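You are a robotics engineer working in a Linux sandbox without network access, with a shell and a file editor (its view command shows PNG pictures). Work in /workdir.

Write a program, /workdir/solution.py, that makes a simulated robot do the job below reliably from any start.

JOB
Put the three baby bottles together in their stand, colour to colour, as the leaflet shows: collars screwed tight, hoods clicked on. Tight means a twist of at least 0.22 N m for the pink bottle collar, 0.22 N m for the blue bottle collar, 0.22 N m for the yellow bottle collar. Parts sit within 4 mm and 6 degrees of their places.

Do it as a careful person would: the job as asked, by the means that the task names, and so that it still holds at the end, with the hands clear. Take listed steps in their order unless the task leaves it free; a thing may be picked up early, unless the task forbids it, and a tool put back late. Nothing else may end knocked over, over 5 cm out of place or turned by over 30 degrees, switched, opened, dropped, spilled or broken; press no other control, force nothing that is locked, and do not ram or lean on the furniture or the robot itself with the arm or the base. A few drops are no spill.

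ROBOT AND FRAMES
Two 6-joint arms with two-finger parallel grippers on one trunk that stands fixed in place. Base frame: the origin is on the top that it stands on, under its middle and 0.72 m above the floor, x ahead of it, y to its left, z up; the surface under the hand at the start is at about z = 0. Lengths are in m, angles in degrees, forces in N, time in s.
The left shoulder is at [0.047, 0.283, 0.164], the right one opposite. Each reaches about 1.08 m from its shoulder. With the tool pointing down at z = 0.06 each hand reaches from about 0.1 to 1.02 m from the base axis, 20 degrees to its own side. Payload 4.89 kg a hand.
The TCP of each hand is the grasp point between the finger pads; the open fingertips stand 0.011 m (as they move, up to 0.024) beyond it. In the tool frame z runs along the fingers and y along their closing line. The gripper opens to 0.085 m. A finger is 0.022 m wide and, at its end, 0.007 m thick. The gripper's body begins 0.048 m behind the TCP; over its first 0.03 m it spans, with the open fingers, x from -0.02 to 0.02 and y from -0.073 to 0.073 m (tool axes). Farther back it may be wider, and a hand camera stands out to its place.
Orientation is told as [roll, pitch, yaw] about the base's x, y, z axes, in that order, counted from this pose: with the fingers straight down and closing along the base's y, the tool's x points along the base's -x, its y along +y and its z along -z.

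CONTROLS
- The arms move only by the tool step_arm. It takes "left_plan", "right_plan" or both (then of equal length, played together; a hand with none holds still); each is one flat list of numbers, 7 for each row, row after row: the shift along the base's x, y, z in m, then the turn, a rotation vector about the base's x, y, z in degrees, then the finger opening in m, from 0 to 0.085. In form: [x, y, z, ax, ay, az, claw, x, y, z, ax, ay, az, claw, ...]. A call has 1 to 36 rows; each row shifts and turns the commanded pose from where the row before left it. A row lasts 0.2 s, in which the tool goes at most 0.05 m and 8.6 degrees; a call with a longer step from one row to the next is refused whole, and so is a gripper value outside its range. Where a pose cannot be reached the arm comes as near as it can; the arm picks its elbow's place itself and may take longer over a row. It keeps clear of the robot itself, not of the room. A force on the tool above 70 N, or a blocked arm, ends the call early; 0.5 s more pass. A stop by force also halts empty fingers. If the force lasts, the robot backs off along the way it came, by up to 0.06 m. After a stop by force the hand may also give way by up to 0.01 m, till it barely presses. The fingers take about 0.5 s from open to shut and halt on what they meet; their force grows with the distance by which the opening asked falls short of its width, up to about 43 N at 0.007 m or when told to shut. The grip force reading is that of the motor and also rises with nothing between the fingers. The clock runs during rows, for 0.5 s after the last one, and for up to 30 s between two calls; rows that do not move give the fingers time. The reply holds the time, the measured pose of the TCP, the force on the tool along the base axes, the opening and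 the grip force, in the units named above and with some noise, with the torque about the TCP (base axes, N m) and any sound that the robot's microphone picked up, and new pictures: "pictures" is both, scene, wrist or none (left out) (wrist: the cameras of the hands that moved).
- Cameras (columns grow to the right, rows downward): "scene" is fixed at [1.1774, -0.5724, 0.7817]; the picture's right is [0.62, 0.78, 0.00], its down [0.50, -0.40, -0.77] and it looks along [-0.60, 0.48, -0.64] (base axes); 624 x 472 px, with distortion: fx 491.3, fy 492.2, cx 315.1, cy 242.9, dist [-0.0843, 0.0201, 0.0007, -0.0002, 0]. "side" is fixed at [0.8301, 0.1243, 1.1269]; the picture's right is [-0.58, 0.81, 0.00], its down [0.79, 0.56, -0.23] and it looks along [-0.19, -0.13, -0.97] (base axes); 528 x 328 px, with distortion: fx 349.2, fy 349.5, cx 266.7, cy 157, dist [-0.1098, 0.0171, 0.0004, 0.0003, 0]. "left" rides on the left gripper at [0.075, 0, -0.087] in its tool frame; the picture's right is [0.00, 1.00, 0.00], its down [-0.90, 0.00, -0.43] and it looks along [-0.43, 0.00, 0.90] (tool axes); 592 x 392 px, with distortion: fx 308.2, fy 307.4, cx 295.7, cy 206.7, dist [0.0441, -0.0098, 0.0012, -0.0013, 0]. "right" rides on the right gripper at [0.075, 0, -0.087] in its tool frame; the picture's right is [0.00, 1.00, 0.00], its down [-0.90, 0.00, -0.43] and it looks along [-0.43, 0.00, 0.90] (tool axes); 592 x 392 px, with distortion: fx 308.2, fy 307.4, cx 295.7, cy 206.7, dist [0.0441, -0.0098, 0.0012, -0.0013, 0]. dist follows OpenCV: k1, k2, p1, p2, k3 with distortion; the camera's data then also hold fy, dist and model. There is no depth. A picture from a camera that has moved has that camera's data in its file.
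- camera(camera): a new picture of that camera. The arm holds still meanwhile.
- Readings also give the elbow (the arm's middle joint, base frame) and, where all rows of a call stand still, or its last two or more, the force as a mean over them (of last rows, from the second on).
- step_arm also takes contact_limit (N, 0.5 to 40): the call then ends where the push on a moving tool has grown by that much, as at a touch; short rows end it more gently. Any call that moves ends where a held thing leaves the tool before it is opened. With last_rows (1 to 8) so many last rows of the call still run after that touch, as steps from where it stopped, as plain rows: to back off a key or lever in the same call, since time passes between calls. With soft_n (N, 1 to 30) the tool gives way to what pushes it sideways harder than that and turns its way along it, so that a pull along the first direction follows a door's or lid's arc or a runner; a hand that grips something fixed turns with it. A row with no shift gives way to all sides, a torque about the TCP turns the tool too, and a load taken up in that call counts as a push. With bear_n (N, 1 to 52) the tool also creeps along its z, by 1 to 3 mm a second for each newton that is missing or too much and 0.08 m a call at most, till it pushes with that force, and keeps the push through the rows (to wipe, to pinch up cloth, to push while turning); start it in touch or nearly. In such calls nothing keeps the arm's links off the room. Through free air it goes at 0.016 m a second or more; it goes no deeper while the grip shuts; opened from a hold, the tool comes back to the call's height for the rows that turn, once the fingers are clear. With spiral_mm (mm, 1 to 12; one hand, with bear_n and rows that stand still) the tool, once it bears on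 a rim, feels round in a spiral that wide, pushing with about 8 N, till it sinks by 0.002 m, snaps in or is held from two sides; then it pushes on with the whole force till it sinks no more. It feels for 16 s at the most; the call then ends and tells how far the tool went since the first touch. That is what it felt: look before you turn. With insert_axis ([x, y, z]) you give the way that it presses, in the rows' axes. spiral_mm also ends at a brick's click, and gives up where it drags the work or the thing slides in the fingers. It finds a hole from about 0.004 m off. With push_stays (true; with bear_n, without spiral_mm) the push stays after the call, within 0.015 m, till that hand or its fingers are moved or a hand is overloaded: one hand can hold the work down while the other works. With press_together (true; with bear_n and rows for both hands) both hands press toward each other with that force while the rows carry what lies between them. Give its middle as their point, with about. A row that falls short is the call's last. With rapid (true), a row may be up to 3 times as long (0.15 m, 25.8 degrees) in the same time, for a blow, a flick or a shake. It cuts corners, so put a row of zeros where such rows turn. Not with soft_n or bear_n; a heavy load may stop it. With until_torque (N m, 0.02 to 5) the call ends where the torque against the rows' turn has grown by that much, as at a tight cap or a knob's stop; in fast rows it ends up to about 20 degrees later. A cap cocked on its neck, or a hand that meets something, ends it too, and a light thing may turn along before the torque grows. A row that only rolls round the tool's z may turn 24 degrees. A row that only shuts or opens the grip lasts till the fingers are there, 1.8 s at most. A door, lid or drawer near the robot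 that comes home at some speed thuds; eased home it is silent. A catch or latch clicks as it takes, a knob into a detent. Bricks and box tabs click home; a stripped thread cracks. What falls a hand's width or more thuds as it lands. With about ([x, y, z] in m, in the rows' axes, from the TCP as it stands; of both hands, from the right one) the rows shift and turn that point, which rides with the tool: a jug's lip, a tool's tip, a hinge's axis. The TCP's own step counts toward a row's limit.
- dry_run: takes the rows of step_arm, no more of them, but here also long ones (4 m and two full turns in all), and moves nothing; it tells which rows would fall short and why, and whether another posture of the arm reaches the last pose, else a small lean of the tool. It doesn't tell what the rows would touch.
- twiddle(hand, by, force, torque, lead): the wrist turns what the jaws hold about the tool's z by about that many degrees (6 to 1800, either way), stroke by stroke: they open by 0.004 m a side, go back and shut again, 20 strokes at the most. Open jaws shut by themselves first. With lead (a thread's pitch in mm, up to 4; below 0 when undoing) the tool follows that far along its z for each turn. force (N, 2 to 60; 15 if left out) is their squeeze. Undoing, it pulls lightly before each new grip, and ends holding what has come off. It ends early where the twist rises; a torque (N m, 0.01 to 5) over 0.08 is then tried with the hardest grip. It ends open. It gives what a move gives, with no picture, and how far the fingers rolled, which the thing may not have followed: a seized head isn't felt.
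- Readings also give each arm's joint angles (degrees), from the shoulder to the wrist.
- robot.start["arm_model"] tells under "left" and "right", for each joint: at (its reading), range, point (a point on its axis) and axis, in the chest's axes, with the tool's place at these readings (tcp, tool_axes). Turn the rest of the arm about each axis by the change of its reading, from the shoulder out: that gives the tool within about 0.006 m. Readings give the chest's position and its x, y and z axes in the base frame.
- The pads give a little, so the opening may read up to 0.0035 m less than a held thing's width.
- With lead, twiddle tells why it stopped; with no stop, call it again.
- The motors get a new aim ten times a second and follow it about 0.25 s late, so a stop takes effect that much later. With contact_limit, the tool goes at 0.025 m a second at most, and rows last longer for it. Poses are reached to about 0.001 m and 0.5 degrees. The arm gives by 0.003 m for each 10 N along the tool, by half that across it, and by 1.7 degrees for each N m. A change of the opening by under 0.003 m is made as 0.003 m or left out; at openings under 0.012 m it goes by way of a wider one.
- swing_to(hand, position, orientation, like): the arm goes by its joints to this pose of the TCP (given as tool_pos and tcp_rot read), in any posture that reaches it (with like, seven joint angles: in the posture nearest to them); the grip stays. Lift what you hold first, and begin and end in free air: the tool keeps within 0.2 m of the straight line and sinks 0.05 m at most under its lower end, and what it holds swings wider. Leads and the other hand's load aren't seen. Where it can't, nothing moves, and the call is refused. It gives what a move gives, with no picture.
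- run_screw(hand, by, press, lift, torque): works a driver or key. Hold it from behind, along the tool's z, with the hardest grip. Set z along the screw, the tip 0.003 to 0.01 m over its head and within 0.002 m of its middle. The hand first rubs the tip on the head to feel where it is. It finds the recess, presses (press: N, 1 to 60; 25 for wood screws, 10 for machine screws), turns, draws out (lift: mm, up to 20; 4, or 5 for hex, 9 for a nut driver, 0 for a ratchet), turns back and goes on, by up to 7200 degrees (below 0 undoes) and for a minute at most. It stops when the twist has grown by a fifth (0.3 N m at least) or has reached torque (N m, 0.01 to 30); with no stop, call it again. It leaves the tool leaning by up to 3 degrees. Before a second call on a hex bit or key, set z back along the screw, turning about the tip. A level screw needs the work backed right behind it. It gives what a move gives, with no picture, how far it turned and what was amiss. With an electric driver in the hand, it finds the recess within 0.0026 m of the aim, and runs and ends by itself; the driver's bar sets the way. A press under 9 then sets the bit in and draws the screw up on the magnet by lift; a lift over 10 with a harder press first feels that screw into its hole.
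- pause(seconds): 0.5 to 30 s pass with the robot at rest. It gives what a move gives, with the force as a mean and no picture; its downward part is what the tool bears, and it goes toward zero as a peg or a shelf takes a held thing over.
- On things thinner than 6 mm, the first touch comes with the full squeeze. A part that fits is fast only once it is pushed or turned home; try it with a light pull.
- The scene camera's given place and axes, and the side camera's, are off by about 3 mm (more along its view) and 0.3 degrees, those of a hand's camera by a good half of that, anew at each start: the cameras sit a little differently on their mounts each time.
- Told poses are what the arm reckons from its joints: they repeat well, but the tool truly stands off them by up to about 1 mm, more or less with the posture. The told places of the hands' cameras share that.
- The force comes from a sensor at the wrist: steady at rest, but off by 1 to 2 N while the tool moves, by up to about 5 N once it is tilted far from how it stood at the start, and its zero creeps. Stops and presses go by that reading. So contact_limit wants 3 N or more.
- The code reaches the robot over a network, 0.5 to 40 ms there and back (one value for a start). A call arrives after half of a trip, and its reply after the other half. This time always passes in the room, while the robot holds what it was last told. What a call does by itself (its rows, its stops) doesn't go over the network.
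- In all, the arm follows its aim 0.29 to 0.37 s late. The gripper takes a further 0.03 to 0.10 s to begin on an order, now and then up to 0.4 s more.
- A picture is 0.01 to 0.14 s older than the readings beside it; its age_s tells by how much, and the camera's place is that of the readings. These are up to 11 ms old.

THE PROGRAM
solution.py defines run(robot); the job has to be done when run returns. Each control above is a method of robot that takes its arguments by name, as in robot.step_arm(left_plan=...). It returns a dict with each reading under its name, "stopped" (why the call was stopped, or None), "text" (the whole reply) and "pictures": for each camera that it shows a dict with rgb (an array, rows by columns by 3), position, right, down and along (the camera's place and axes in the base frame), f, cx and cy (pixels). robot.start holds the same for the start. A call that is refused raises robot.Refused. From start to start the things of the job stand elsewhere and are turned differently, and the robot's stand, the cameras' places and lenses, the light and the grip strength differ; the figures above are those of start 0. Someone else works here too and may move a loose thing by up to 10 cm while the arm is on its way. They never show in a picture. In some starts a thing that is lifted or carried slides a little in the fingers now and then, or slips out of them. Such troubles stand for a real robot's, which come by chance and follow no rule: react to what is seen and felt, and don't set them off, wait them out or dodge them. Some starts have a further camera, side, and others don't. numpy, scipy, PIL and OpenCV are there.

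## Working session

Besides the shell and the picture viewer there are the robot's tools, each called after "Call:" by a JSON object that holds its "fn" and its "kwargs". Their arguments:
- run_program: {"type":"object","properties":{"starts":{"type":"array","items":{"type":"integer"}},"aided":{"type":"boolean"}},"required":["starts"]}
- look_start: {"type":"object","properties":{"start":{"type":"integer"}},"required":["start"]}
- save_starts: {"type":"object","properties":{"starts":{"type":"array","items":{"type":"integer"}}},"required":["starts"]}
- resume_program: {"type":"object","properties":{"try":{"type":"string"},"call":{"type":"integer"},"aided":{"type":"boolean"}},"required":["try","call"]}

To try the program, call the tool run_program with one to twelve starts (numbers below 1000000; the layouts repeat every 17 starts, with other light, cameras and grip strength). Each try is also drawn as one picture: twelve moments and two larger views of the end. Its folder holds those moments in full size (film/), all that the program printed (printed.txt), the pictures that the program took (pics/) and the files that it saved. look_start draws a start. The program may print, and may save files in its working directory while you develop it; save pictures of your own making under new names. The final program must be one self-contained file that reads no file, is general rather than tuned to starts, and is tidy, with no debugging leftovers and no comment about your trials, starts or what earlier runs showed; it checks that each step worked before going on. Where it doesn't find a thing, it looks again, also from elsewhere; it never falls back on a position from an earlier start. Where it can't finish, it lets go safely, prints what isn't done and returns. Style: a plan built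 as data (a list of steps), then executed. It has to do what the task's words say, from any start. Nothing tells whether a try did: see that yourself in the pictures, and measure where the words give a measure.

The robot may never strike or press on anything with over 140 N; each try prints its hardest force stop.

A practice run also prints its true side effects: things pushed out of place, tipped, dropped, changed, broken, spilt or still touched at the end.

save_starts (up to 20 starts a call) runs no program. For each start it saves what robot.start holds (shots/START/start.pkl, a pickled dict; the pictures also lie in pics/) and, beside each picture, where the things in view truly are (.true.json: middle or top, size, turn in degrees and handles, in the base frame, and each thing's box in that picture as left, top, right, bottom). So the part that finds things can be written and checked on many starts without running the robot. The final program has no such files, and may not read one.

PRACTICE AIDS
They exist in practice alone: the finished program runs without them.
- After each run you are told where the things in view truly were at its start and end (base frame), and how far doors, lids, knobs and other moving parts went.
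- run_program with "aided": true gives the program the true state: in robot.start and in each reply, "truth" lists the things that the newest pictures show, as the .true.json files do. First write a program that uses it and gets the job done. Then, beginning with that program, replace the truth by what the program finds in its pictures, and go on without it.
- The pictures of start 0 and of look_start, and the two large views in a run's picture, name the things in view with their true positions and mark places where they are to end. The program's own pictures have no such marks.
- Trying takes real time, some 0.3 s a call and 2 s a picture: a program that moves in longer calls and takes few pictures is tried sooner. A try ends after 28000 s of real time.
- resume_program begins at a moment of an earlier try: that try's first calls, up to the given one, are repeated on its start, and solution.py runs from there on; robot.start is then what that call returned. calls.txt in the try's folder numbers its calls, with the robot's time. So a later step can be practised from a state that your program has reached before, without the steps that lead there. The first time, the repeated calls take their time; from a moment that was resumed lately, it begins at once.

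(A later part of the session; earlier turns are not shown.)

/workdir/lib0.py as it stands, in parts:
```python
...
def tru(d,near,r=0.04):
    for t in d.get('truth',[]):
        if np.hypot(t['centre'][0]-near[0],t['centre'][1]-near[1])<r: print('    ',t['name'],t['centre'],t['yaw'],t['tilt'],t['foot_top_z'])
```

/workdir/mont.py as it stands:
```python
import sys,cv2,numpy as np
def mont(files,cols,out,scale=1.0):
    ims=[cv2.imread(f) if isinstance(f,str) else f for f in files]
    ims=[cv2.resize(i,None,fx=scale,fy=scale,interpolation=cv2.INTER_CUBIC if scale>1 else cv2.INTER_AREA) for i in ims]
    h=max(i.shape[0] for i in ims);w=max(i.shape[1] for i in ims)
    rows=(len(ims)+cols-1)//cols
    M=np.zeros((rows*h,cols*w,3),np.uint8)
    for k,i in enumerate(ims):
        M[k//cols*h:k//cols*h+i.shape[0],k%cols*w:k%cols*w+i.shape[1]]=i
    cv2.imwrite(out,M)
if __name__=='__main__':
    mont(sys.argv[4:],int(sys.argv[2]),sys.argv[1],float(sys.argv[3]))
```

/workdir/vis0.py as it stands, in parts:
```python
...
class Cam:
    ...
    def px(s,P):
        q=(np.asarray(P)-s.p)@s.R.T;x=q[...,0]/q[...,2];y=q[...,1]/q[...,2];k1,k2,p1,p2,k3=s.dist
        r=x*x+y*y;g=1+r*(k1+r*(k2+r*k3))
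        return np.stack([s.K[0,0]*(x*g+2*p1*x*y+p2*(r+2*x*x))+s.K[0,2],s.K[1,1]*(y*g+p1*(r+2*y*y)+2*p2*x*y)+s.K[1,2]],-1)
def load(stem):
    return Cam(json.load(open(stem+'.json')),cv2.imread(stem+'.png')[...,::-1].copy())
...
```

View /workdir/v/a.png

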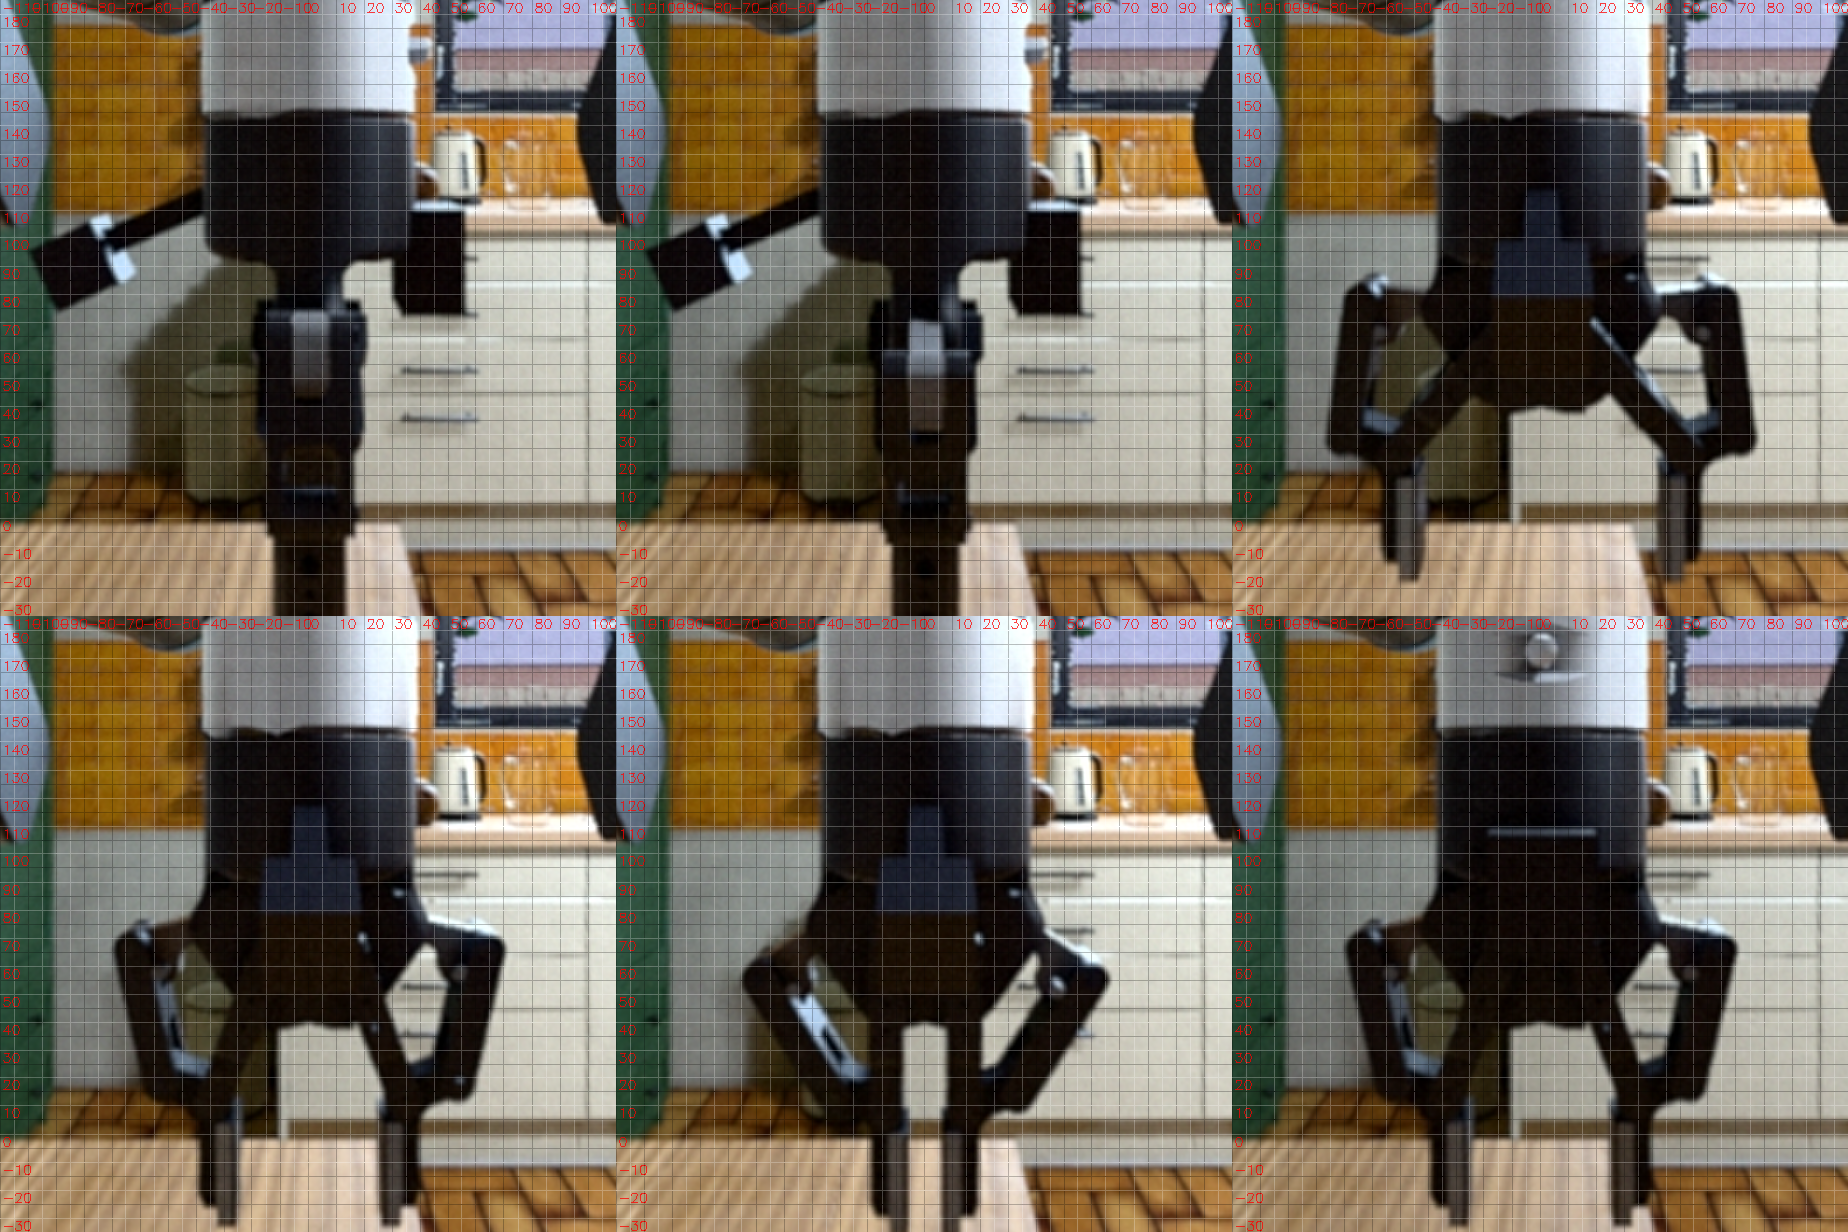

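```bash
cd /workdir
python3 - <<'E'
from vis0 import *;from mont import mont
ims=[]
for s,c in ((1,'scene'),(1,'side'),(11,'scene'),(11,'side')):
    im=cv2.imread(f'shots/{s}/pics/000_{c}.png');im=cv2.resize(im,None,fx=1.5,fy=1.5,interpolation=cv2.INTER_CUBIC)
    ims.append(im)
mont(ims,2,'v/a.png')
E
```

```text
(no output)
```

View /workdir/v/a.png

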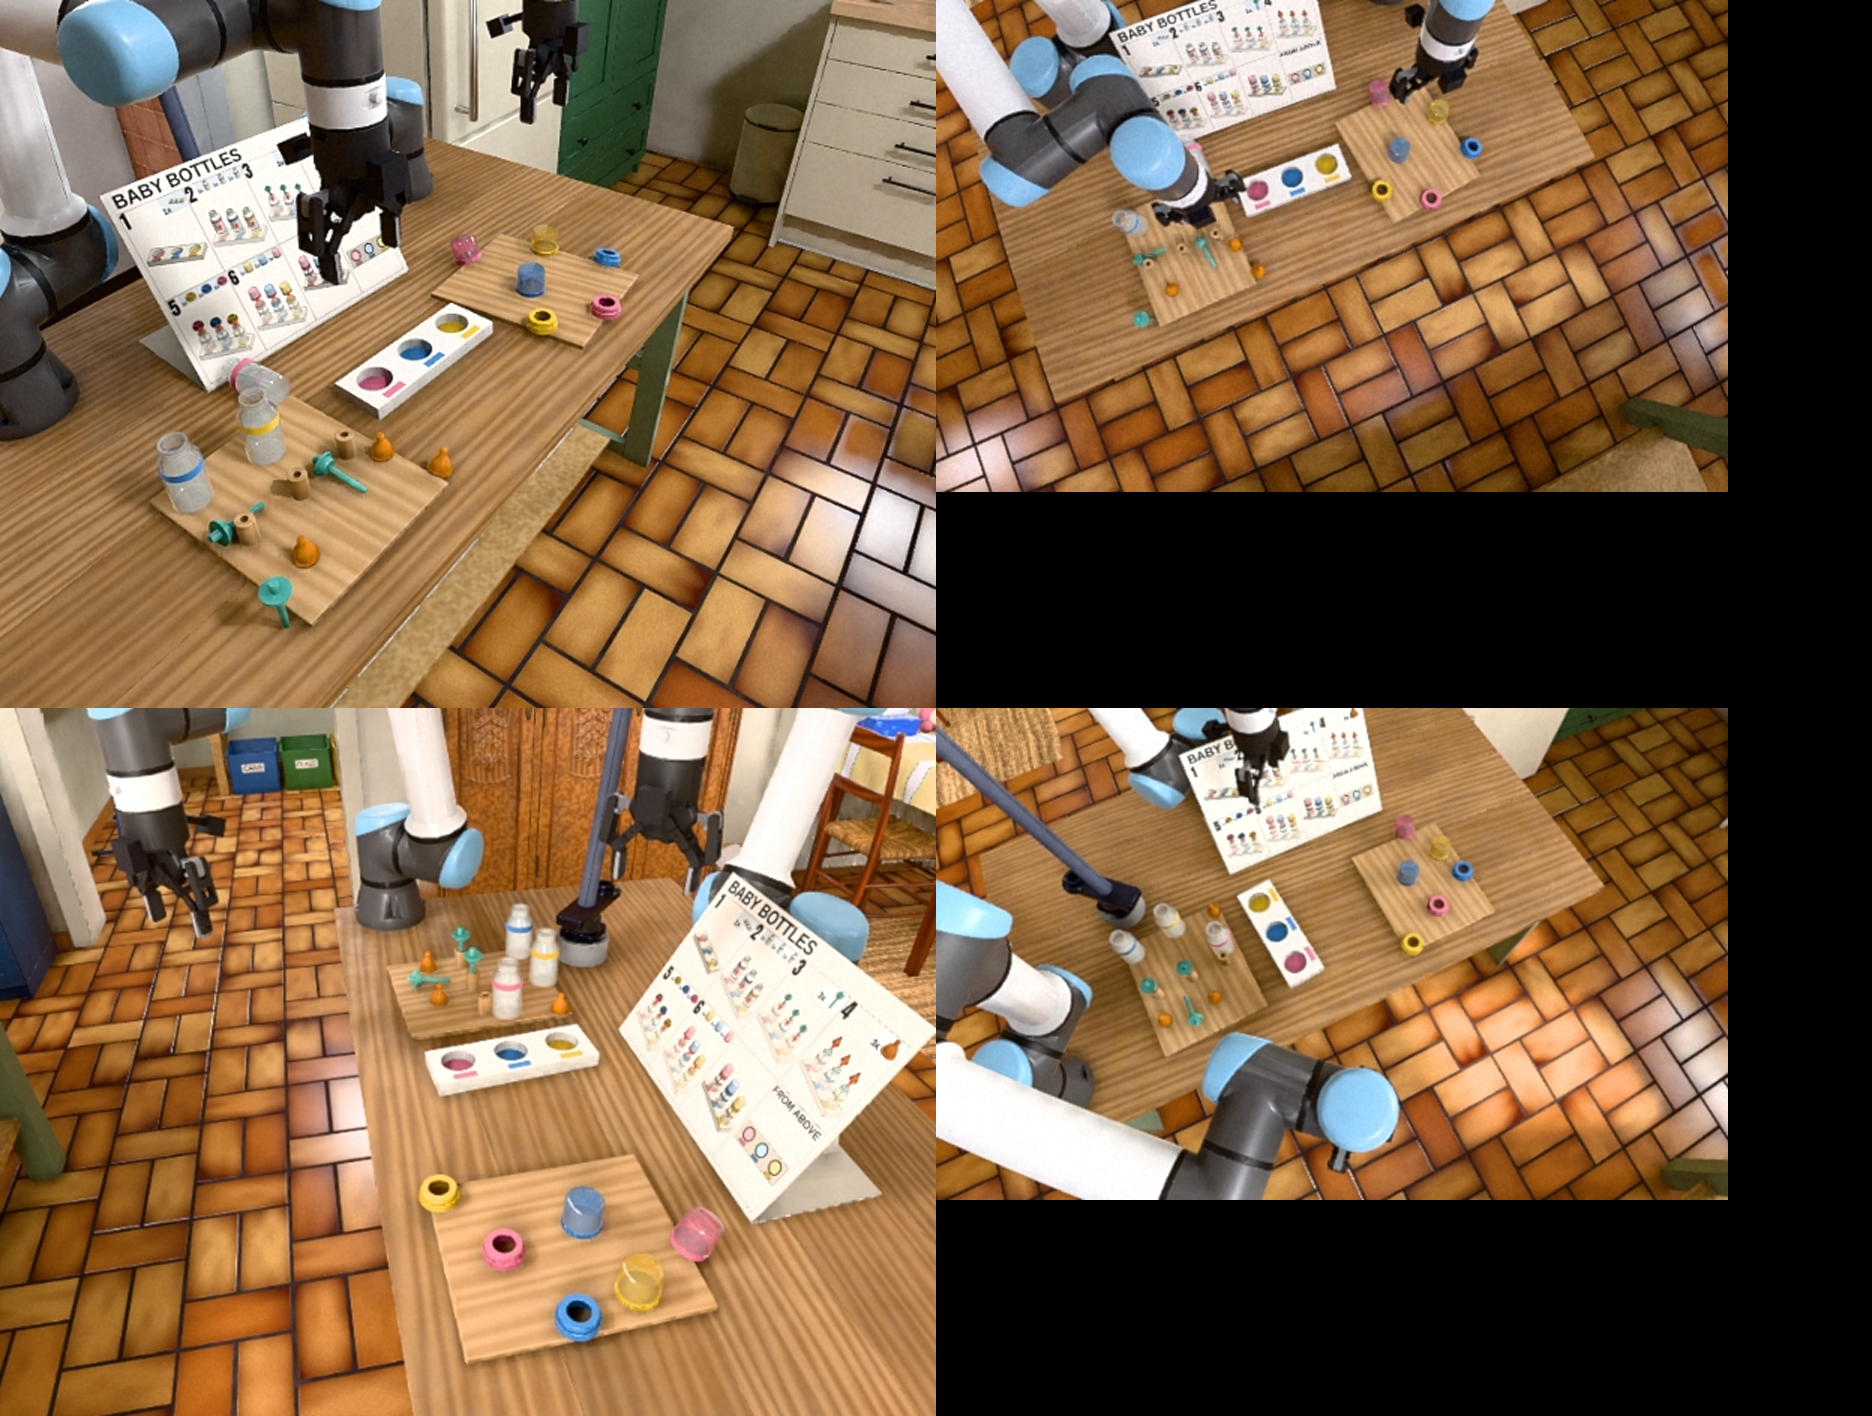

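```bash
cd /workdir; python3 - <<'E'
from vis0 import *
from scipy.optimize import least_squares
a=load('shots/11/pics/000_scene');b=load('shots/11/pics/000_side')
def tri(p,q):
    p=(np.array(p)-[0,708])/1.5;q=(np.array(q)-[936,708])/1.5
    r=least_squares(lambda X:np.r_[a.px(X)-p,b.px(X)-q],[0.3,0.1,0.1]);print(np.round(r.x,3),np.round(r.fun,1));return r.x
BL=tri((619,1029),(1228,873));BR=tri((753,1220),(1381,808));TL=tri((727,875),(1178,757))
print(np.linalg.norm(BR-BL),np.linalg.norm(TL-BL),np.degrees(np.arcsin((TL-BL)[2]/np.linalg.norm(TL-BL))))
tri((583,952),(1120,905));tri((592,893),(1098,885));tri((621,712),(965,758))
print('board');P=[tri((466,1361),(1493,912)),tri((717,1308),(1441,817)),tri((640,1155),(1352,858))]
print(np.linalg.norm(P[0]-P[1]),np.linalg.norm(P[1]-P[2]))
import pickle
for s in range(17):
    d=pickle.load(open(f'shots/{s}/start.pkl','rb'));m=d['arm_model']
    print(s,d['left_tool_pos'],d['right_tool_pos'],d['left_tcp_rot'],m['left']['point'][0],d['chest position'],np.round(d['pictures']['scene']['position'],2),d['pictures']['left']['f'],d['pictures']['left']['rgb'].shape[:2])
E
```

```text
[0.201 0.168 0.004] [ 0.1 -0.1  0.1  0.2]
[0.497 0.47  0.007] [-0.1  0.  -0.1 -0.1]
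[0.099 0.267 0.261] [ 0.6 -0.5  0.2  1. ]
0.4222073281253077 0.2933359117871338 61.1152051798067
[-0.011  0.004  0.004] [ 0.7 -0.4  0.4  0.9]
[-0.016  0.003  0.121] [-1.2  0.9 -0.6 -1.7]
[-0.112  0.005  0.441] [ 7.7 -7.1  2.5 10.1]
board
[0.832 0.273 0.003] [ 0.  -0.   0.1  0.1]
[0.654 0.471 0.027] [ 0.6 -0.4  0.7  1.6]
[0.468 0.309 0.007] [-1.   0.6 -0.8 -1.9]
0.267508345246963 0.24793624710868503
0 [0.506, 0.2433, 0.2814] [0.6044, -0.3217, 0.2687] [0.0, 0.0, 0.1] [0.06, 0.42, 0.0] [-0.0001, 0.0, 0.164] [ 1.18 -0.57  0.78] 308.2 (392, 592)
1 [0.502, 0.2505, 0.3187] [0.533, -0.1761, 0.2885] [0.0, 0.0, 0.0] [0.06, 0.42, 0.0] [0.0001, -0.0002, 0.164] [ 1.01 -0.65  0.68] 308.2 (392, 592)
2 [0.5983, 0.2722, 0.3349] [0.5192, -0.2114, 0.3443] [0.0, 0.0, 0.0] [0.06, 0.42, 0.0] [0.0003, 0.0001, 0.1639] [ 0.79 -1.04  1.  ] 308.2 (392, 592)
3 [0.5908, 0.1427, 0.2951] [0.4939, -0.2661, 0.2854] [0.0, -0.1, 0.0] [0.06, 0.42, 0.0] [-0.0, -0.0, 0.164] [ 1.1  -0.7   0.75] 308.2 (392, 592)
4 [0.558, 0.0575, 0.2826] [0.3854, -0.2767, 0.2606] [0.0, -0.1, 0.0] [0.06, 0.42, 0.0] [0.0001, -0.0001, 0.164] [ 1.27 -1.48  1.07] 308.2 (392, 592)
5 [0.5286, 0.1885, 0.291] [0.5037, -0.2471, 0.2593] [0.0, 0.0, 0.0] [0.06, 0.42, 0.0] [-0.0002, -0.0, 0.1639] [1.11 0.56 1.22] 308.2 (392, 592)
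6 [0.5304, 0.184, 0.3081] [0.6209, -0.2712, 0.3397] [0.0, 0.0, 0.0] [0.06, 0.42, 0.0] [0.0002, -0.0, 0.1639] [0.96 0.48 0.92] 308.2 (392, 592)
7 [0.5261, 0.1943, 0.2733] [0.5214, -0.2067, 0.3281] [0.0, 0.0, 0.0] [0.06, 0.42, 0.0] [-0.0, 0.0001, 0.1639] [ 1.27 -0.69  1.04] 308.2 (392, 592)
8 [0.5628, 0.2108, 0.3241] [0.5134, -0.2257, 0.2997] [0.0, 0.0, 0.1] [0.06, 0.42, 0.0] [0.0001, 0.0, 0.1641] [ 1.09 -0.64  0.84] 308.2 (392, 592)
9 [0.5411, 0.1481, 0.3007] [0.4915, -0.2705, 0.3483] [0.0, 0.0, 0.0] [0.06, 0.42, 0.0] [0.0003, 0.0001, 0.164] [ 0.93 -0.52  0.92] 308.2 (392, 592)
10 [0.5178, 0.2159, 0.2601] [0.5383, -0.2805, 0.3008] [0.0, 0.0, 0.0] [0.06, 0.42, 0.0] [-0.0, -0.0, 0.1641] [ 1.08 -0.5   0.83] 308.2 (392, 592)
11 [0.3191, 0.2215, 0.3217] [0.6536, -0.2822, 0.272] [0.0, 0.0, 0.0] [0.06, 0.42, 0.0] [-0.0001, -0.0002, 0.164] [1.15 0.48 0.67] 308.2 (392, 592)
12 [0.5476, 0.1249, 0.29] [0.5784, -0.2976, 0.3186] [0.0, -0.1, 0.1] [0.06, 0.42, 0.0] [0.0001, -0.0001, 0.1641] [1.1  0.49 0.77] 308.2 (392, 592)
13 [0.4365, 0.186, 0.3344] [0.6538, -0.2816, 0.2721] [-0.1, -0.1, 0.1] [0.06, 0.42, 0.0] [-0.0, -0.0001, 0.164] [1.13 0.18 0.82] 308.2 (392, 592)
14 [0.5036, 0.2466, 0.344] [0.5706, -0.3001, 0.2512] [0.0, 0.0, -0.1] [0.06, 0.42, 0.0] [-0.0, -0.0001, 0.164] [0.94 0.69 1.23] 308.2 (392, 592)
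15 [0.6331, 0.3011, 0.3344] [0.5848, -0.2418, 0.2788] [0.0, -0.1, 0.1] [0.06, 0.42, 0.0] [0.0, 0.0, 0.1638] [1.22 0.7  1.05] 308.2 (392, 592)
16 [0.606, 0.2603, 0.2584] [0.564, -0.2651, 0.2648] [0.0, 0.0, 0.0] [0.06, 0.42, 0.0] [0.0, -0.0001, 0.164] [1.44 1.22 1.15] 308.2 (392, 592)
```

Call:
{"fn": "save_starts", "kwargs": {"starts": [17,18,19,20,21,22,23,24,25,26,27,28,29,30,31,32,33,34,35,36]}}

```text
shots/17: start.pkl, pics/000_scene.true.json, pics/000_right.true.json, pics/000_left.true.json, pics/000_side.true.json
shots/18: start.pkl, pics/000_scene.true.json, pics/000_right.true.json, pics/000_left.true.json, pics/000_side.true.json
shots/19: start.pkl, pics/000_scene.true.json, pics/000_right.true.json, pics/000_left.true.json, pics/000_side.true.json
shots/20: start.pkl, pics/000_scene.true.json, pics/000_right.true.json, pics/000_left.true.json, pics/000_side.true.json
shots/21: start.pkl, pics/000_scene.true.json, pics/000_right.true.json, pics/000_left.true.json, pics/000_side.true.json
shots/22: start.pkl, pics/000_scene.true.json, pics/000_right.true.json, pics/000_left.true.json, pics/000_side.true.json
shots/23: start.pkl, pics/000_scene.true.json, pics/000_right.true.json, pics/000_left.true.json, pics/000_side.true.json
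shots/24: start.pkl, pics/000_scene.true.json, pics/000_right.true.json, pics/000_left.true.json, pics/000_side.true.json
shots/25: start.pkl, pics/000_scene.true.json, pics/000_right.true.json, pics/000_left.true.json, pics/000_side.true.json
shots/26: start.pkl, pics/000_scene.true.json, pics/000_right.true.json, pics/000_left.true.json, pics/000_side.true.json
shots/27: start.pkl, pics/000_scene.true.json, pics/000_right.true.json, pics/000_left.true.json, pics/000_side.true.json
shots/28: start.pkl, pics/000_scene.true.json, pics/000_right.true.json, pics/000_left.true.json, pics/000_side.true.json
shots/29: start.pkl, pics/000_scene.true.json, pics/000_right.true.json, pics/000_left.true.json, pics/000_side.true.json
shots/30: start.pkl, pics/000_scene.true.json, pics/000_right.true.json, pics/000_left.true.json, pics/000_side.true.json
shots/31: start.pkl, pics/000_scene.true.json, pics/000_right.true.json, pics/000_left.true.json, pics/000_side.true.json
shots/32: start.pkl, pics/000_scene.true.json, pics/000_right.true.json, pics/000_left.true.json, pics/000_side.true.json
shots/33: start.pkl, pics/000_scene.true.json, pics/000_right.true.json, pics/000_left.true.json, pics/000_side.true.json
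shots/34: start.pkl, pics/000_scene.true.json, pics/000_right.true.json, pics/000_left.true.json, pics/000_side.true.json
shots/35: start.pkl, pics/000_scene.true.json, pics/000_right.true.json, pics/000_left.true.json, pics/000_side.true.json
shots/36: start.pkl, pics/000_scene.true.json, pics/000_right.true.json, pics/000_left.true.json, pics/000_side.true.json
```

Call:
{"fn": "save_starts", "kwargs": {"starts": [37,38,39,40,41,42,43,44,45,46,47,48,49,50,62,64,79,81,96,98]}}

```text
shots/37: start.pkl, pics/000_scene.true.json, pics/000_right.true.json, pics/000_left.true.json, pics/000_side.true.json
shots/38: start.pkl, pics/000_scene.true.json, pics/000_right.true.json, pics/000_left.true.json, pics/000_side.true.json
shots/39: start.pkl, pics/000_scene.true.json, pics/000_right.true.json, pics/000_left.true.json, pics/000_side.true.json
shots/40: start.pkl, pics/000_scene.true.json, pics/000_right.true.json, pics/000_left.true.json, pics/000_side.true.json
shots/41: start.pkl, pics/000_scene.true.json, pics/000_right.true.json, pics/000_left.true.json, pics/000_side.true.json
shots/42: start.pkl, pics/000_scene.true.json, pics/000_right.true.json, pics/000_left.true.json, pics/000_side.true.json
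shots/43: start.pkl, pics/000_scene.true.json, pics/000_right.true.json, pics/000_left.true.json, pics/000_side.true.json
shots/44: start.pkl, pics/000_scene.true.json, pics/000_right.true.json, pics/000_left.true.json, pics/000_side.true.json
shots/45: start.pkl, pics/000_scene.true.json, pics/000_right.true.json, pics/000_left.true.json, pics/000_side.true.json
shots/46: start.pkl, pics/000_scene.true.json, pics/000_right.true.json, pics/000_left.true.json, pics/000_side.true.json
shots/47: start.pkl, pics/000_scene.true.json, pics/000_right.true.json, pics/000_left.true.json, pics/000_side.true.json
shots/48: start.pkl, pics/000_scene.true.json, pics/000_right.true.json, pics/000_left.true.json, pics/000_side.true.json
shots/49: start.pkl, pics/000_scene.true.json, pics/000_right.true.json, pics/000_left.true.json, pics/000_side.true.json
shots/50: start.pkl, pics/000_scene.true.json, pics/000_right.true.json, pics/000_left.true.json, pics/000_side.true.json
shots/62: start.pkl, pics/000_scene.true.json, pics/000_right.true.json, pics/000_left.true.json, pics/000_side.true.json
shots/64: start.pkl, pics/000_scene.true.json, pics/000_right.true.json, pics/000_left.true.json, pics/000_side.true.json
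shots/79: start.pkl, pics/000_scene.true.json, pics/000_right.true.json, pics/000_left.true.json, pics/000_side.true.json
shots/81: start.pkl, pics/000_scene.true.json, pics/000_right.true.json, pics/000_left.true.json, pics/000_side.true.json
shots/96: start.pkl, pics/000_scene.true.json, pics/000_right.true.json, pics/000_left.true.json, pics/000_side.true.json
shots/98: start.pkl, pics/000_scene.true.json, pics/000_right.true.json, pics/000_left.true.json, pics/000_side.true.json
```

```bash
cd /workdir; python3 mont.py v/a.png 6 0.53 shots/{17,18,19,20,21,22,23,24,25,26,27,29,31,32,33,34,35,36}/pics/000_{right,left}.png; python3 - <<'E'
import pickle,numpy as np
for s in (0,17,34,1,18,35,11,28,45,62):
    d=pickle.load(open(f'shots/{s}/start.pkl','rb'))
    print(s,d['left_tool_pos'],np.round(d['pictures']['scene']['position'],2),d['pictures']['scene']['f'],d['pictures']['left']['f'],d['pictures']['left']['cx'],d['pictures']['left']['rgb'].shape[:2],d['pictures']['left']['dist'])
E
```

```text
0 [0.506, 0.2433, 0.2814] [ 1.18 -0.57  0.78] 491.3 308.2 295.7 (392, 592) [ 0.0441 -0.0098  0.0012 -0.0013  0.    ]
17 [0.5515, 0.2443, 0.2778] [ 1.18 -0.66  1.22] 594.1 308.2 295.7 (392, 592) [ 0.0441 -0.0098  0.0012 -0.0013  0.    ]
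34 [0.5818, 0.1588, 0.2792] [ 0.96 -0.58  0.93] 512.4 308.2 295.7 (392, 592) [ 0.0441 -0.0098  0.0012 -0.0013  0.    ]
1 [0.502, 0.2505, 0.3187] [ 1.01 -0.65  0.68] 479.0 308.2 295.7 (392, 592) [ 0.0441 -0.0098  0.0012 -0.0013  0.    ]
18 [0.5233, 0.2021, 0.3273] [1.02 0.6  0.72] 505.1 308.2 295.7 (392, 592) [ 0.0441 -0.0098  0.0012 -0.0013  0.    ]
35 [0.4983, 0.2576, 0.2922] [1.31 0.77 0.86] 594.1 308.2 295.7 (392, 592) [ 0.0441 -0.0098  0.0012 -0.0013  0.    ]
11 [0.3191, 0.2215, 0.3217] [1.15 0.48 0.67] 473.0 308.2 295.7 (392, 592) [ 0.0441 -0.0098  0.0012 -0.0013  0.    ]
28 [0.4161, 0.2288, 0.2779] [1.4  0.03 1.09] 594.1 308.2 295.7 (392, 592) [ 0.0441 -0.0098  0.0012 -0.0013  0.    ]
45 [0.3018, 0.2442, 0.2678] [1.25 0.12 0.72] 517.1 308.2 295.7 (392, 592) [ 0.0441 -0.0098  0.0012 -0.0013  0.    ]
62 [0.3362, 0.1951, 0.3417] [1.21 0.38 0.67] 495.6 308.2 295.7 (392, 592) [ 0.0441 -0.0098  0.0012 -0.0013  0.    ]
```

View /workdir/v/a.png

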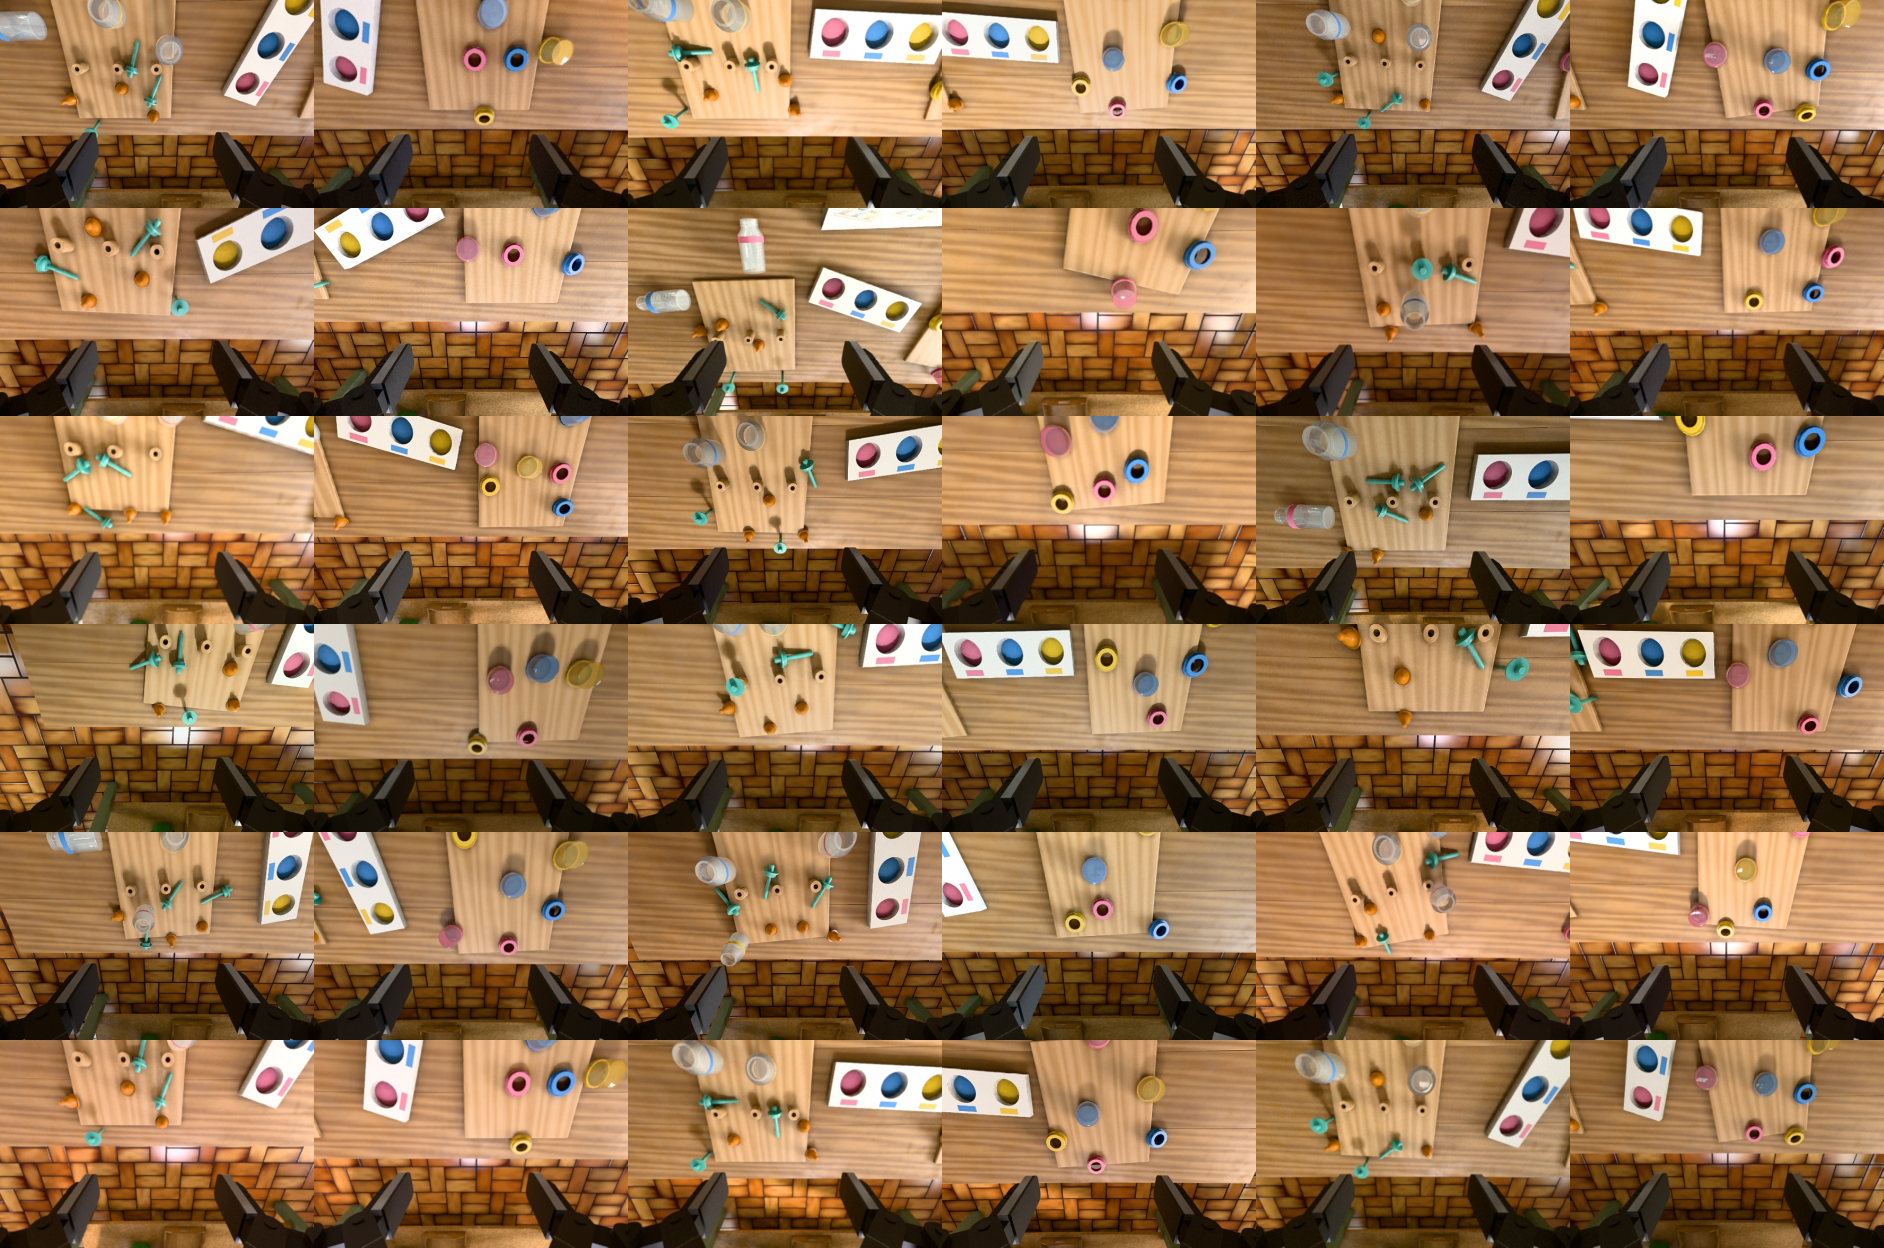

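```bash
cd /workdir; cat > colstat.py <<'E'
from vis0 import *;import glob,os
from scipy import ndimage as ni
def uv(rgb):
    l=np.log(rgb.astype(np.float32)+8);return np.stack([l[...,0]-l[...,1],l[...,1]-l[...,2],l.mean(-1)],-1)
PROF={'collar':[(24,1),(24,9),(21,11),(21,18),(15,19)],'hood':[(24,1),(23,20),(22,38),(0,42)],'teat':[(16,1),(12,4),(11,12),(4,22),(4,31),(0,32)],'bottle':[(24,1),(24,68),(16,82),(16,97)],'band':[(25,57),(25,65)],'tube':[(15,65),(0,78)]}
data={};woods=[]
for s in sorted(os.listdir('shots'),key=int):
  for cam in('left','right'):
    c=load(f'shots/{s}/pics/000_{cam}');T=json.load(open(f'shots/{s}/pics/000_{cam}.true.json'))['things']
    F=uv(cv2.GaussianBlur(c.rgb,(0,0),0.7))
    if int(s)%17 in(11,13):continue
    X,Y=np.meshgrid(np.arange(.3,.66,.004),np.arange(-.6,.6,.004));q=c.px(np.stack([X,Y,0*X],-1)).reshape(-1,2)
    q=q[(q[:,0]>0)&(q[:,0]<590)&(q[:,1]>0)&(q[:,1]<240)].astype(int);W=F[q[:,1],q[:,0]];w=np.median(W,0);woods.append(w)
    data.setdefault('wood',[]).append((W-w)[::40])
    for t in T:
        k=t['name'].split()[-1]
        if t['tilt'] or k=='stand':continue
        for kk in [k]+(['band'] if k=='bottle' else []):
            o=np.array([*t['centre'][:2],t['foot_top_z'][0]]);th=np.linspace(0,6.28,40);pr=np.array(PROF[kk])*1e-3
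            if kk=='band':
                a=np.arctan2(*(c.p-o)[1::-1]);th=a+np.linspace(-.7,.7,10)
                if np.hypot(*(c.p-o)[:2])<0.15:continue
            P=o+np.stack([pr[:,:1]*np.cos(th),pr[:,:1]*np.sin(th),pr[:,1:]+0*th],-1)
            q=c.px(P).reshape(-1,2)
            if q.min()<0 or q[:,0].max()>590 or q[:,1].max()>245:continue
            m=np.zeros(F.shape[:2],np.uint8);cv2.fillConvexPoly(m,cv2.convexHull(q.astype(np.int32)),1)
            if kk!='band':m=cv2.erode(m,np.ones((7,7)))
            v=F[m>0]-w;nm=(t['name'].split()[0]+' ' if k in('collar','hood') or kk=='band' else '')+kk
            data.setdefault(nm,[]).append(v[::7])
woods=np.array(woods);print(woods.mean(0),woods.std(0),woods.min(0),woods.max(0))
from mont import mont
ims=[]
for k in sorted(data):
    v=np.vstack(data[k]);H=np.histogram2d(-v[:,1],v[:,0],bins=[160,160],range=[[-2,1.4],[-1.5,1.2]])[0]
    im=cv2.applyColorMap((255*np.log1p(H)/np.log1p(H.max())).astype(np.uint8),cv2.COLORMAP_INFERNO);im=cv2.resize(im,(400,400),interpolation=0)
    for x in np.arange(-1.5,1.2,.5):X=int((x+1.5)/2.7*400);cv2.line(im,(X,0),(X,400),(0,160,0) if x==0 else (70,70,70))
    for y in np.arange(-1,2.1,.5):Y=int((2-y)/3.4*400);cv2.line(im,(0,Y),(400,Y),(0,160,0) if y==0 else (70,70,70))
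    cv2.putText(im,k,(5,20),0,.7,(255,255,255),2);ims.append(im);print(k,np.round(np.percentile(v,[10,50,90],axis=0).T,2).tolist())
mont(ims,5,'v/a.png',0.9)
E
python3 colstat.py
```

```text
[0.2383635  0.31227922 5.006107  ] [0.03184966 0.04345182 0.11387819] [0.13679838 0.19574451 4.7207417 ] [0.319098   0.41820645 5.3093195 ]
blue band [[-0.59, -0.3, -0.19], [-0.61, -0.37, -0.25], [-0.14, 0.17, 0.41]]
blue collar [[-1.03, -0.69, 0.1], [-0.79, -0.65, -0.08], [-2.09, -0.47, 0.08]]
blue hood [[-0.47, -0.42, -0.24], [-0.54, -0.49, -0.39], [-0.37, -0.17, -0.03]]
bottle [[-0.23, -0.16, -0.07], [-0.3, -0.22, -0.13], [-0.16, 0.11, 0.3]]
pink band [[-0.14, 0.24, 0.48], [-0.45, -0.26, -0.22], [-0.32, -0.01, 0.16]]
pink collar [[0.2, 0.35, 0.96], [-0.53, -0.44, 0.36], [-1.91, -0.32, 0.24]]
pink hood [[0.13, 0.2, 0.27], [-0.44, -0.39, -0.31], [-0.29, -0.11, 0.03]]
teat [[0.21, 0.29, 0.35], [0.61, 1.51, 1.9], [-1.2, -0.83, -0.18]]
tube [[-1.18, -0.91, -0.77], [-0.27, -0.23, -0.17], [-0.63, -0.07, 0.12]]
wood [[-0.18, -0.0, 0.07], [-0.26, -0.0, 0.16], [-0.36, 0.0, 0.24]]
yellow band [[-0.22, -0.1, -0.01], [-0.26, 0.21, 1.32], [-0.43, 0.07, 0.28]]
yellow collar [[-0.09, -0.02, 0.25], [0.24, 0.66, 1.26], [-1.65, -0.28, 0.16]]
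yellow hood [[-0.08, -0.03, 0.03], [0.22, 0.35, 0.59], [-0.39, -0.16, 0.02]]
```

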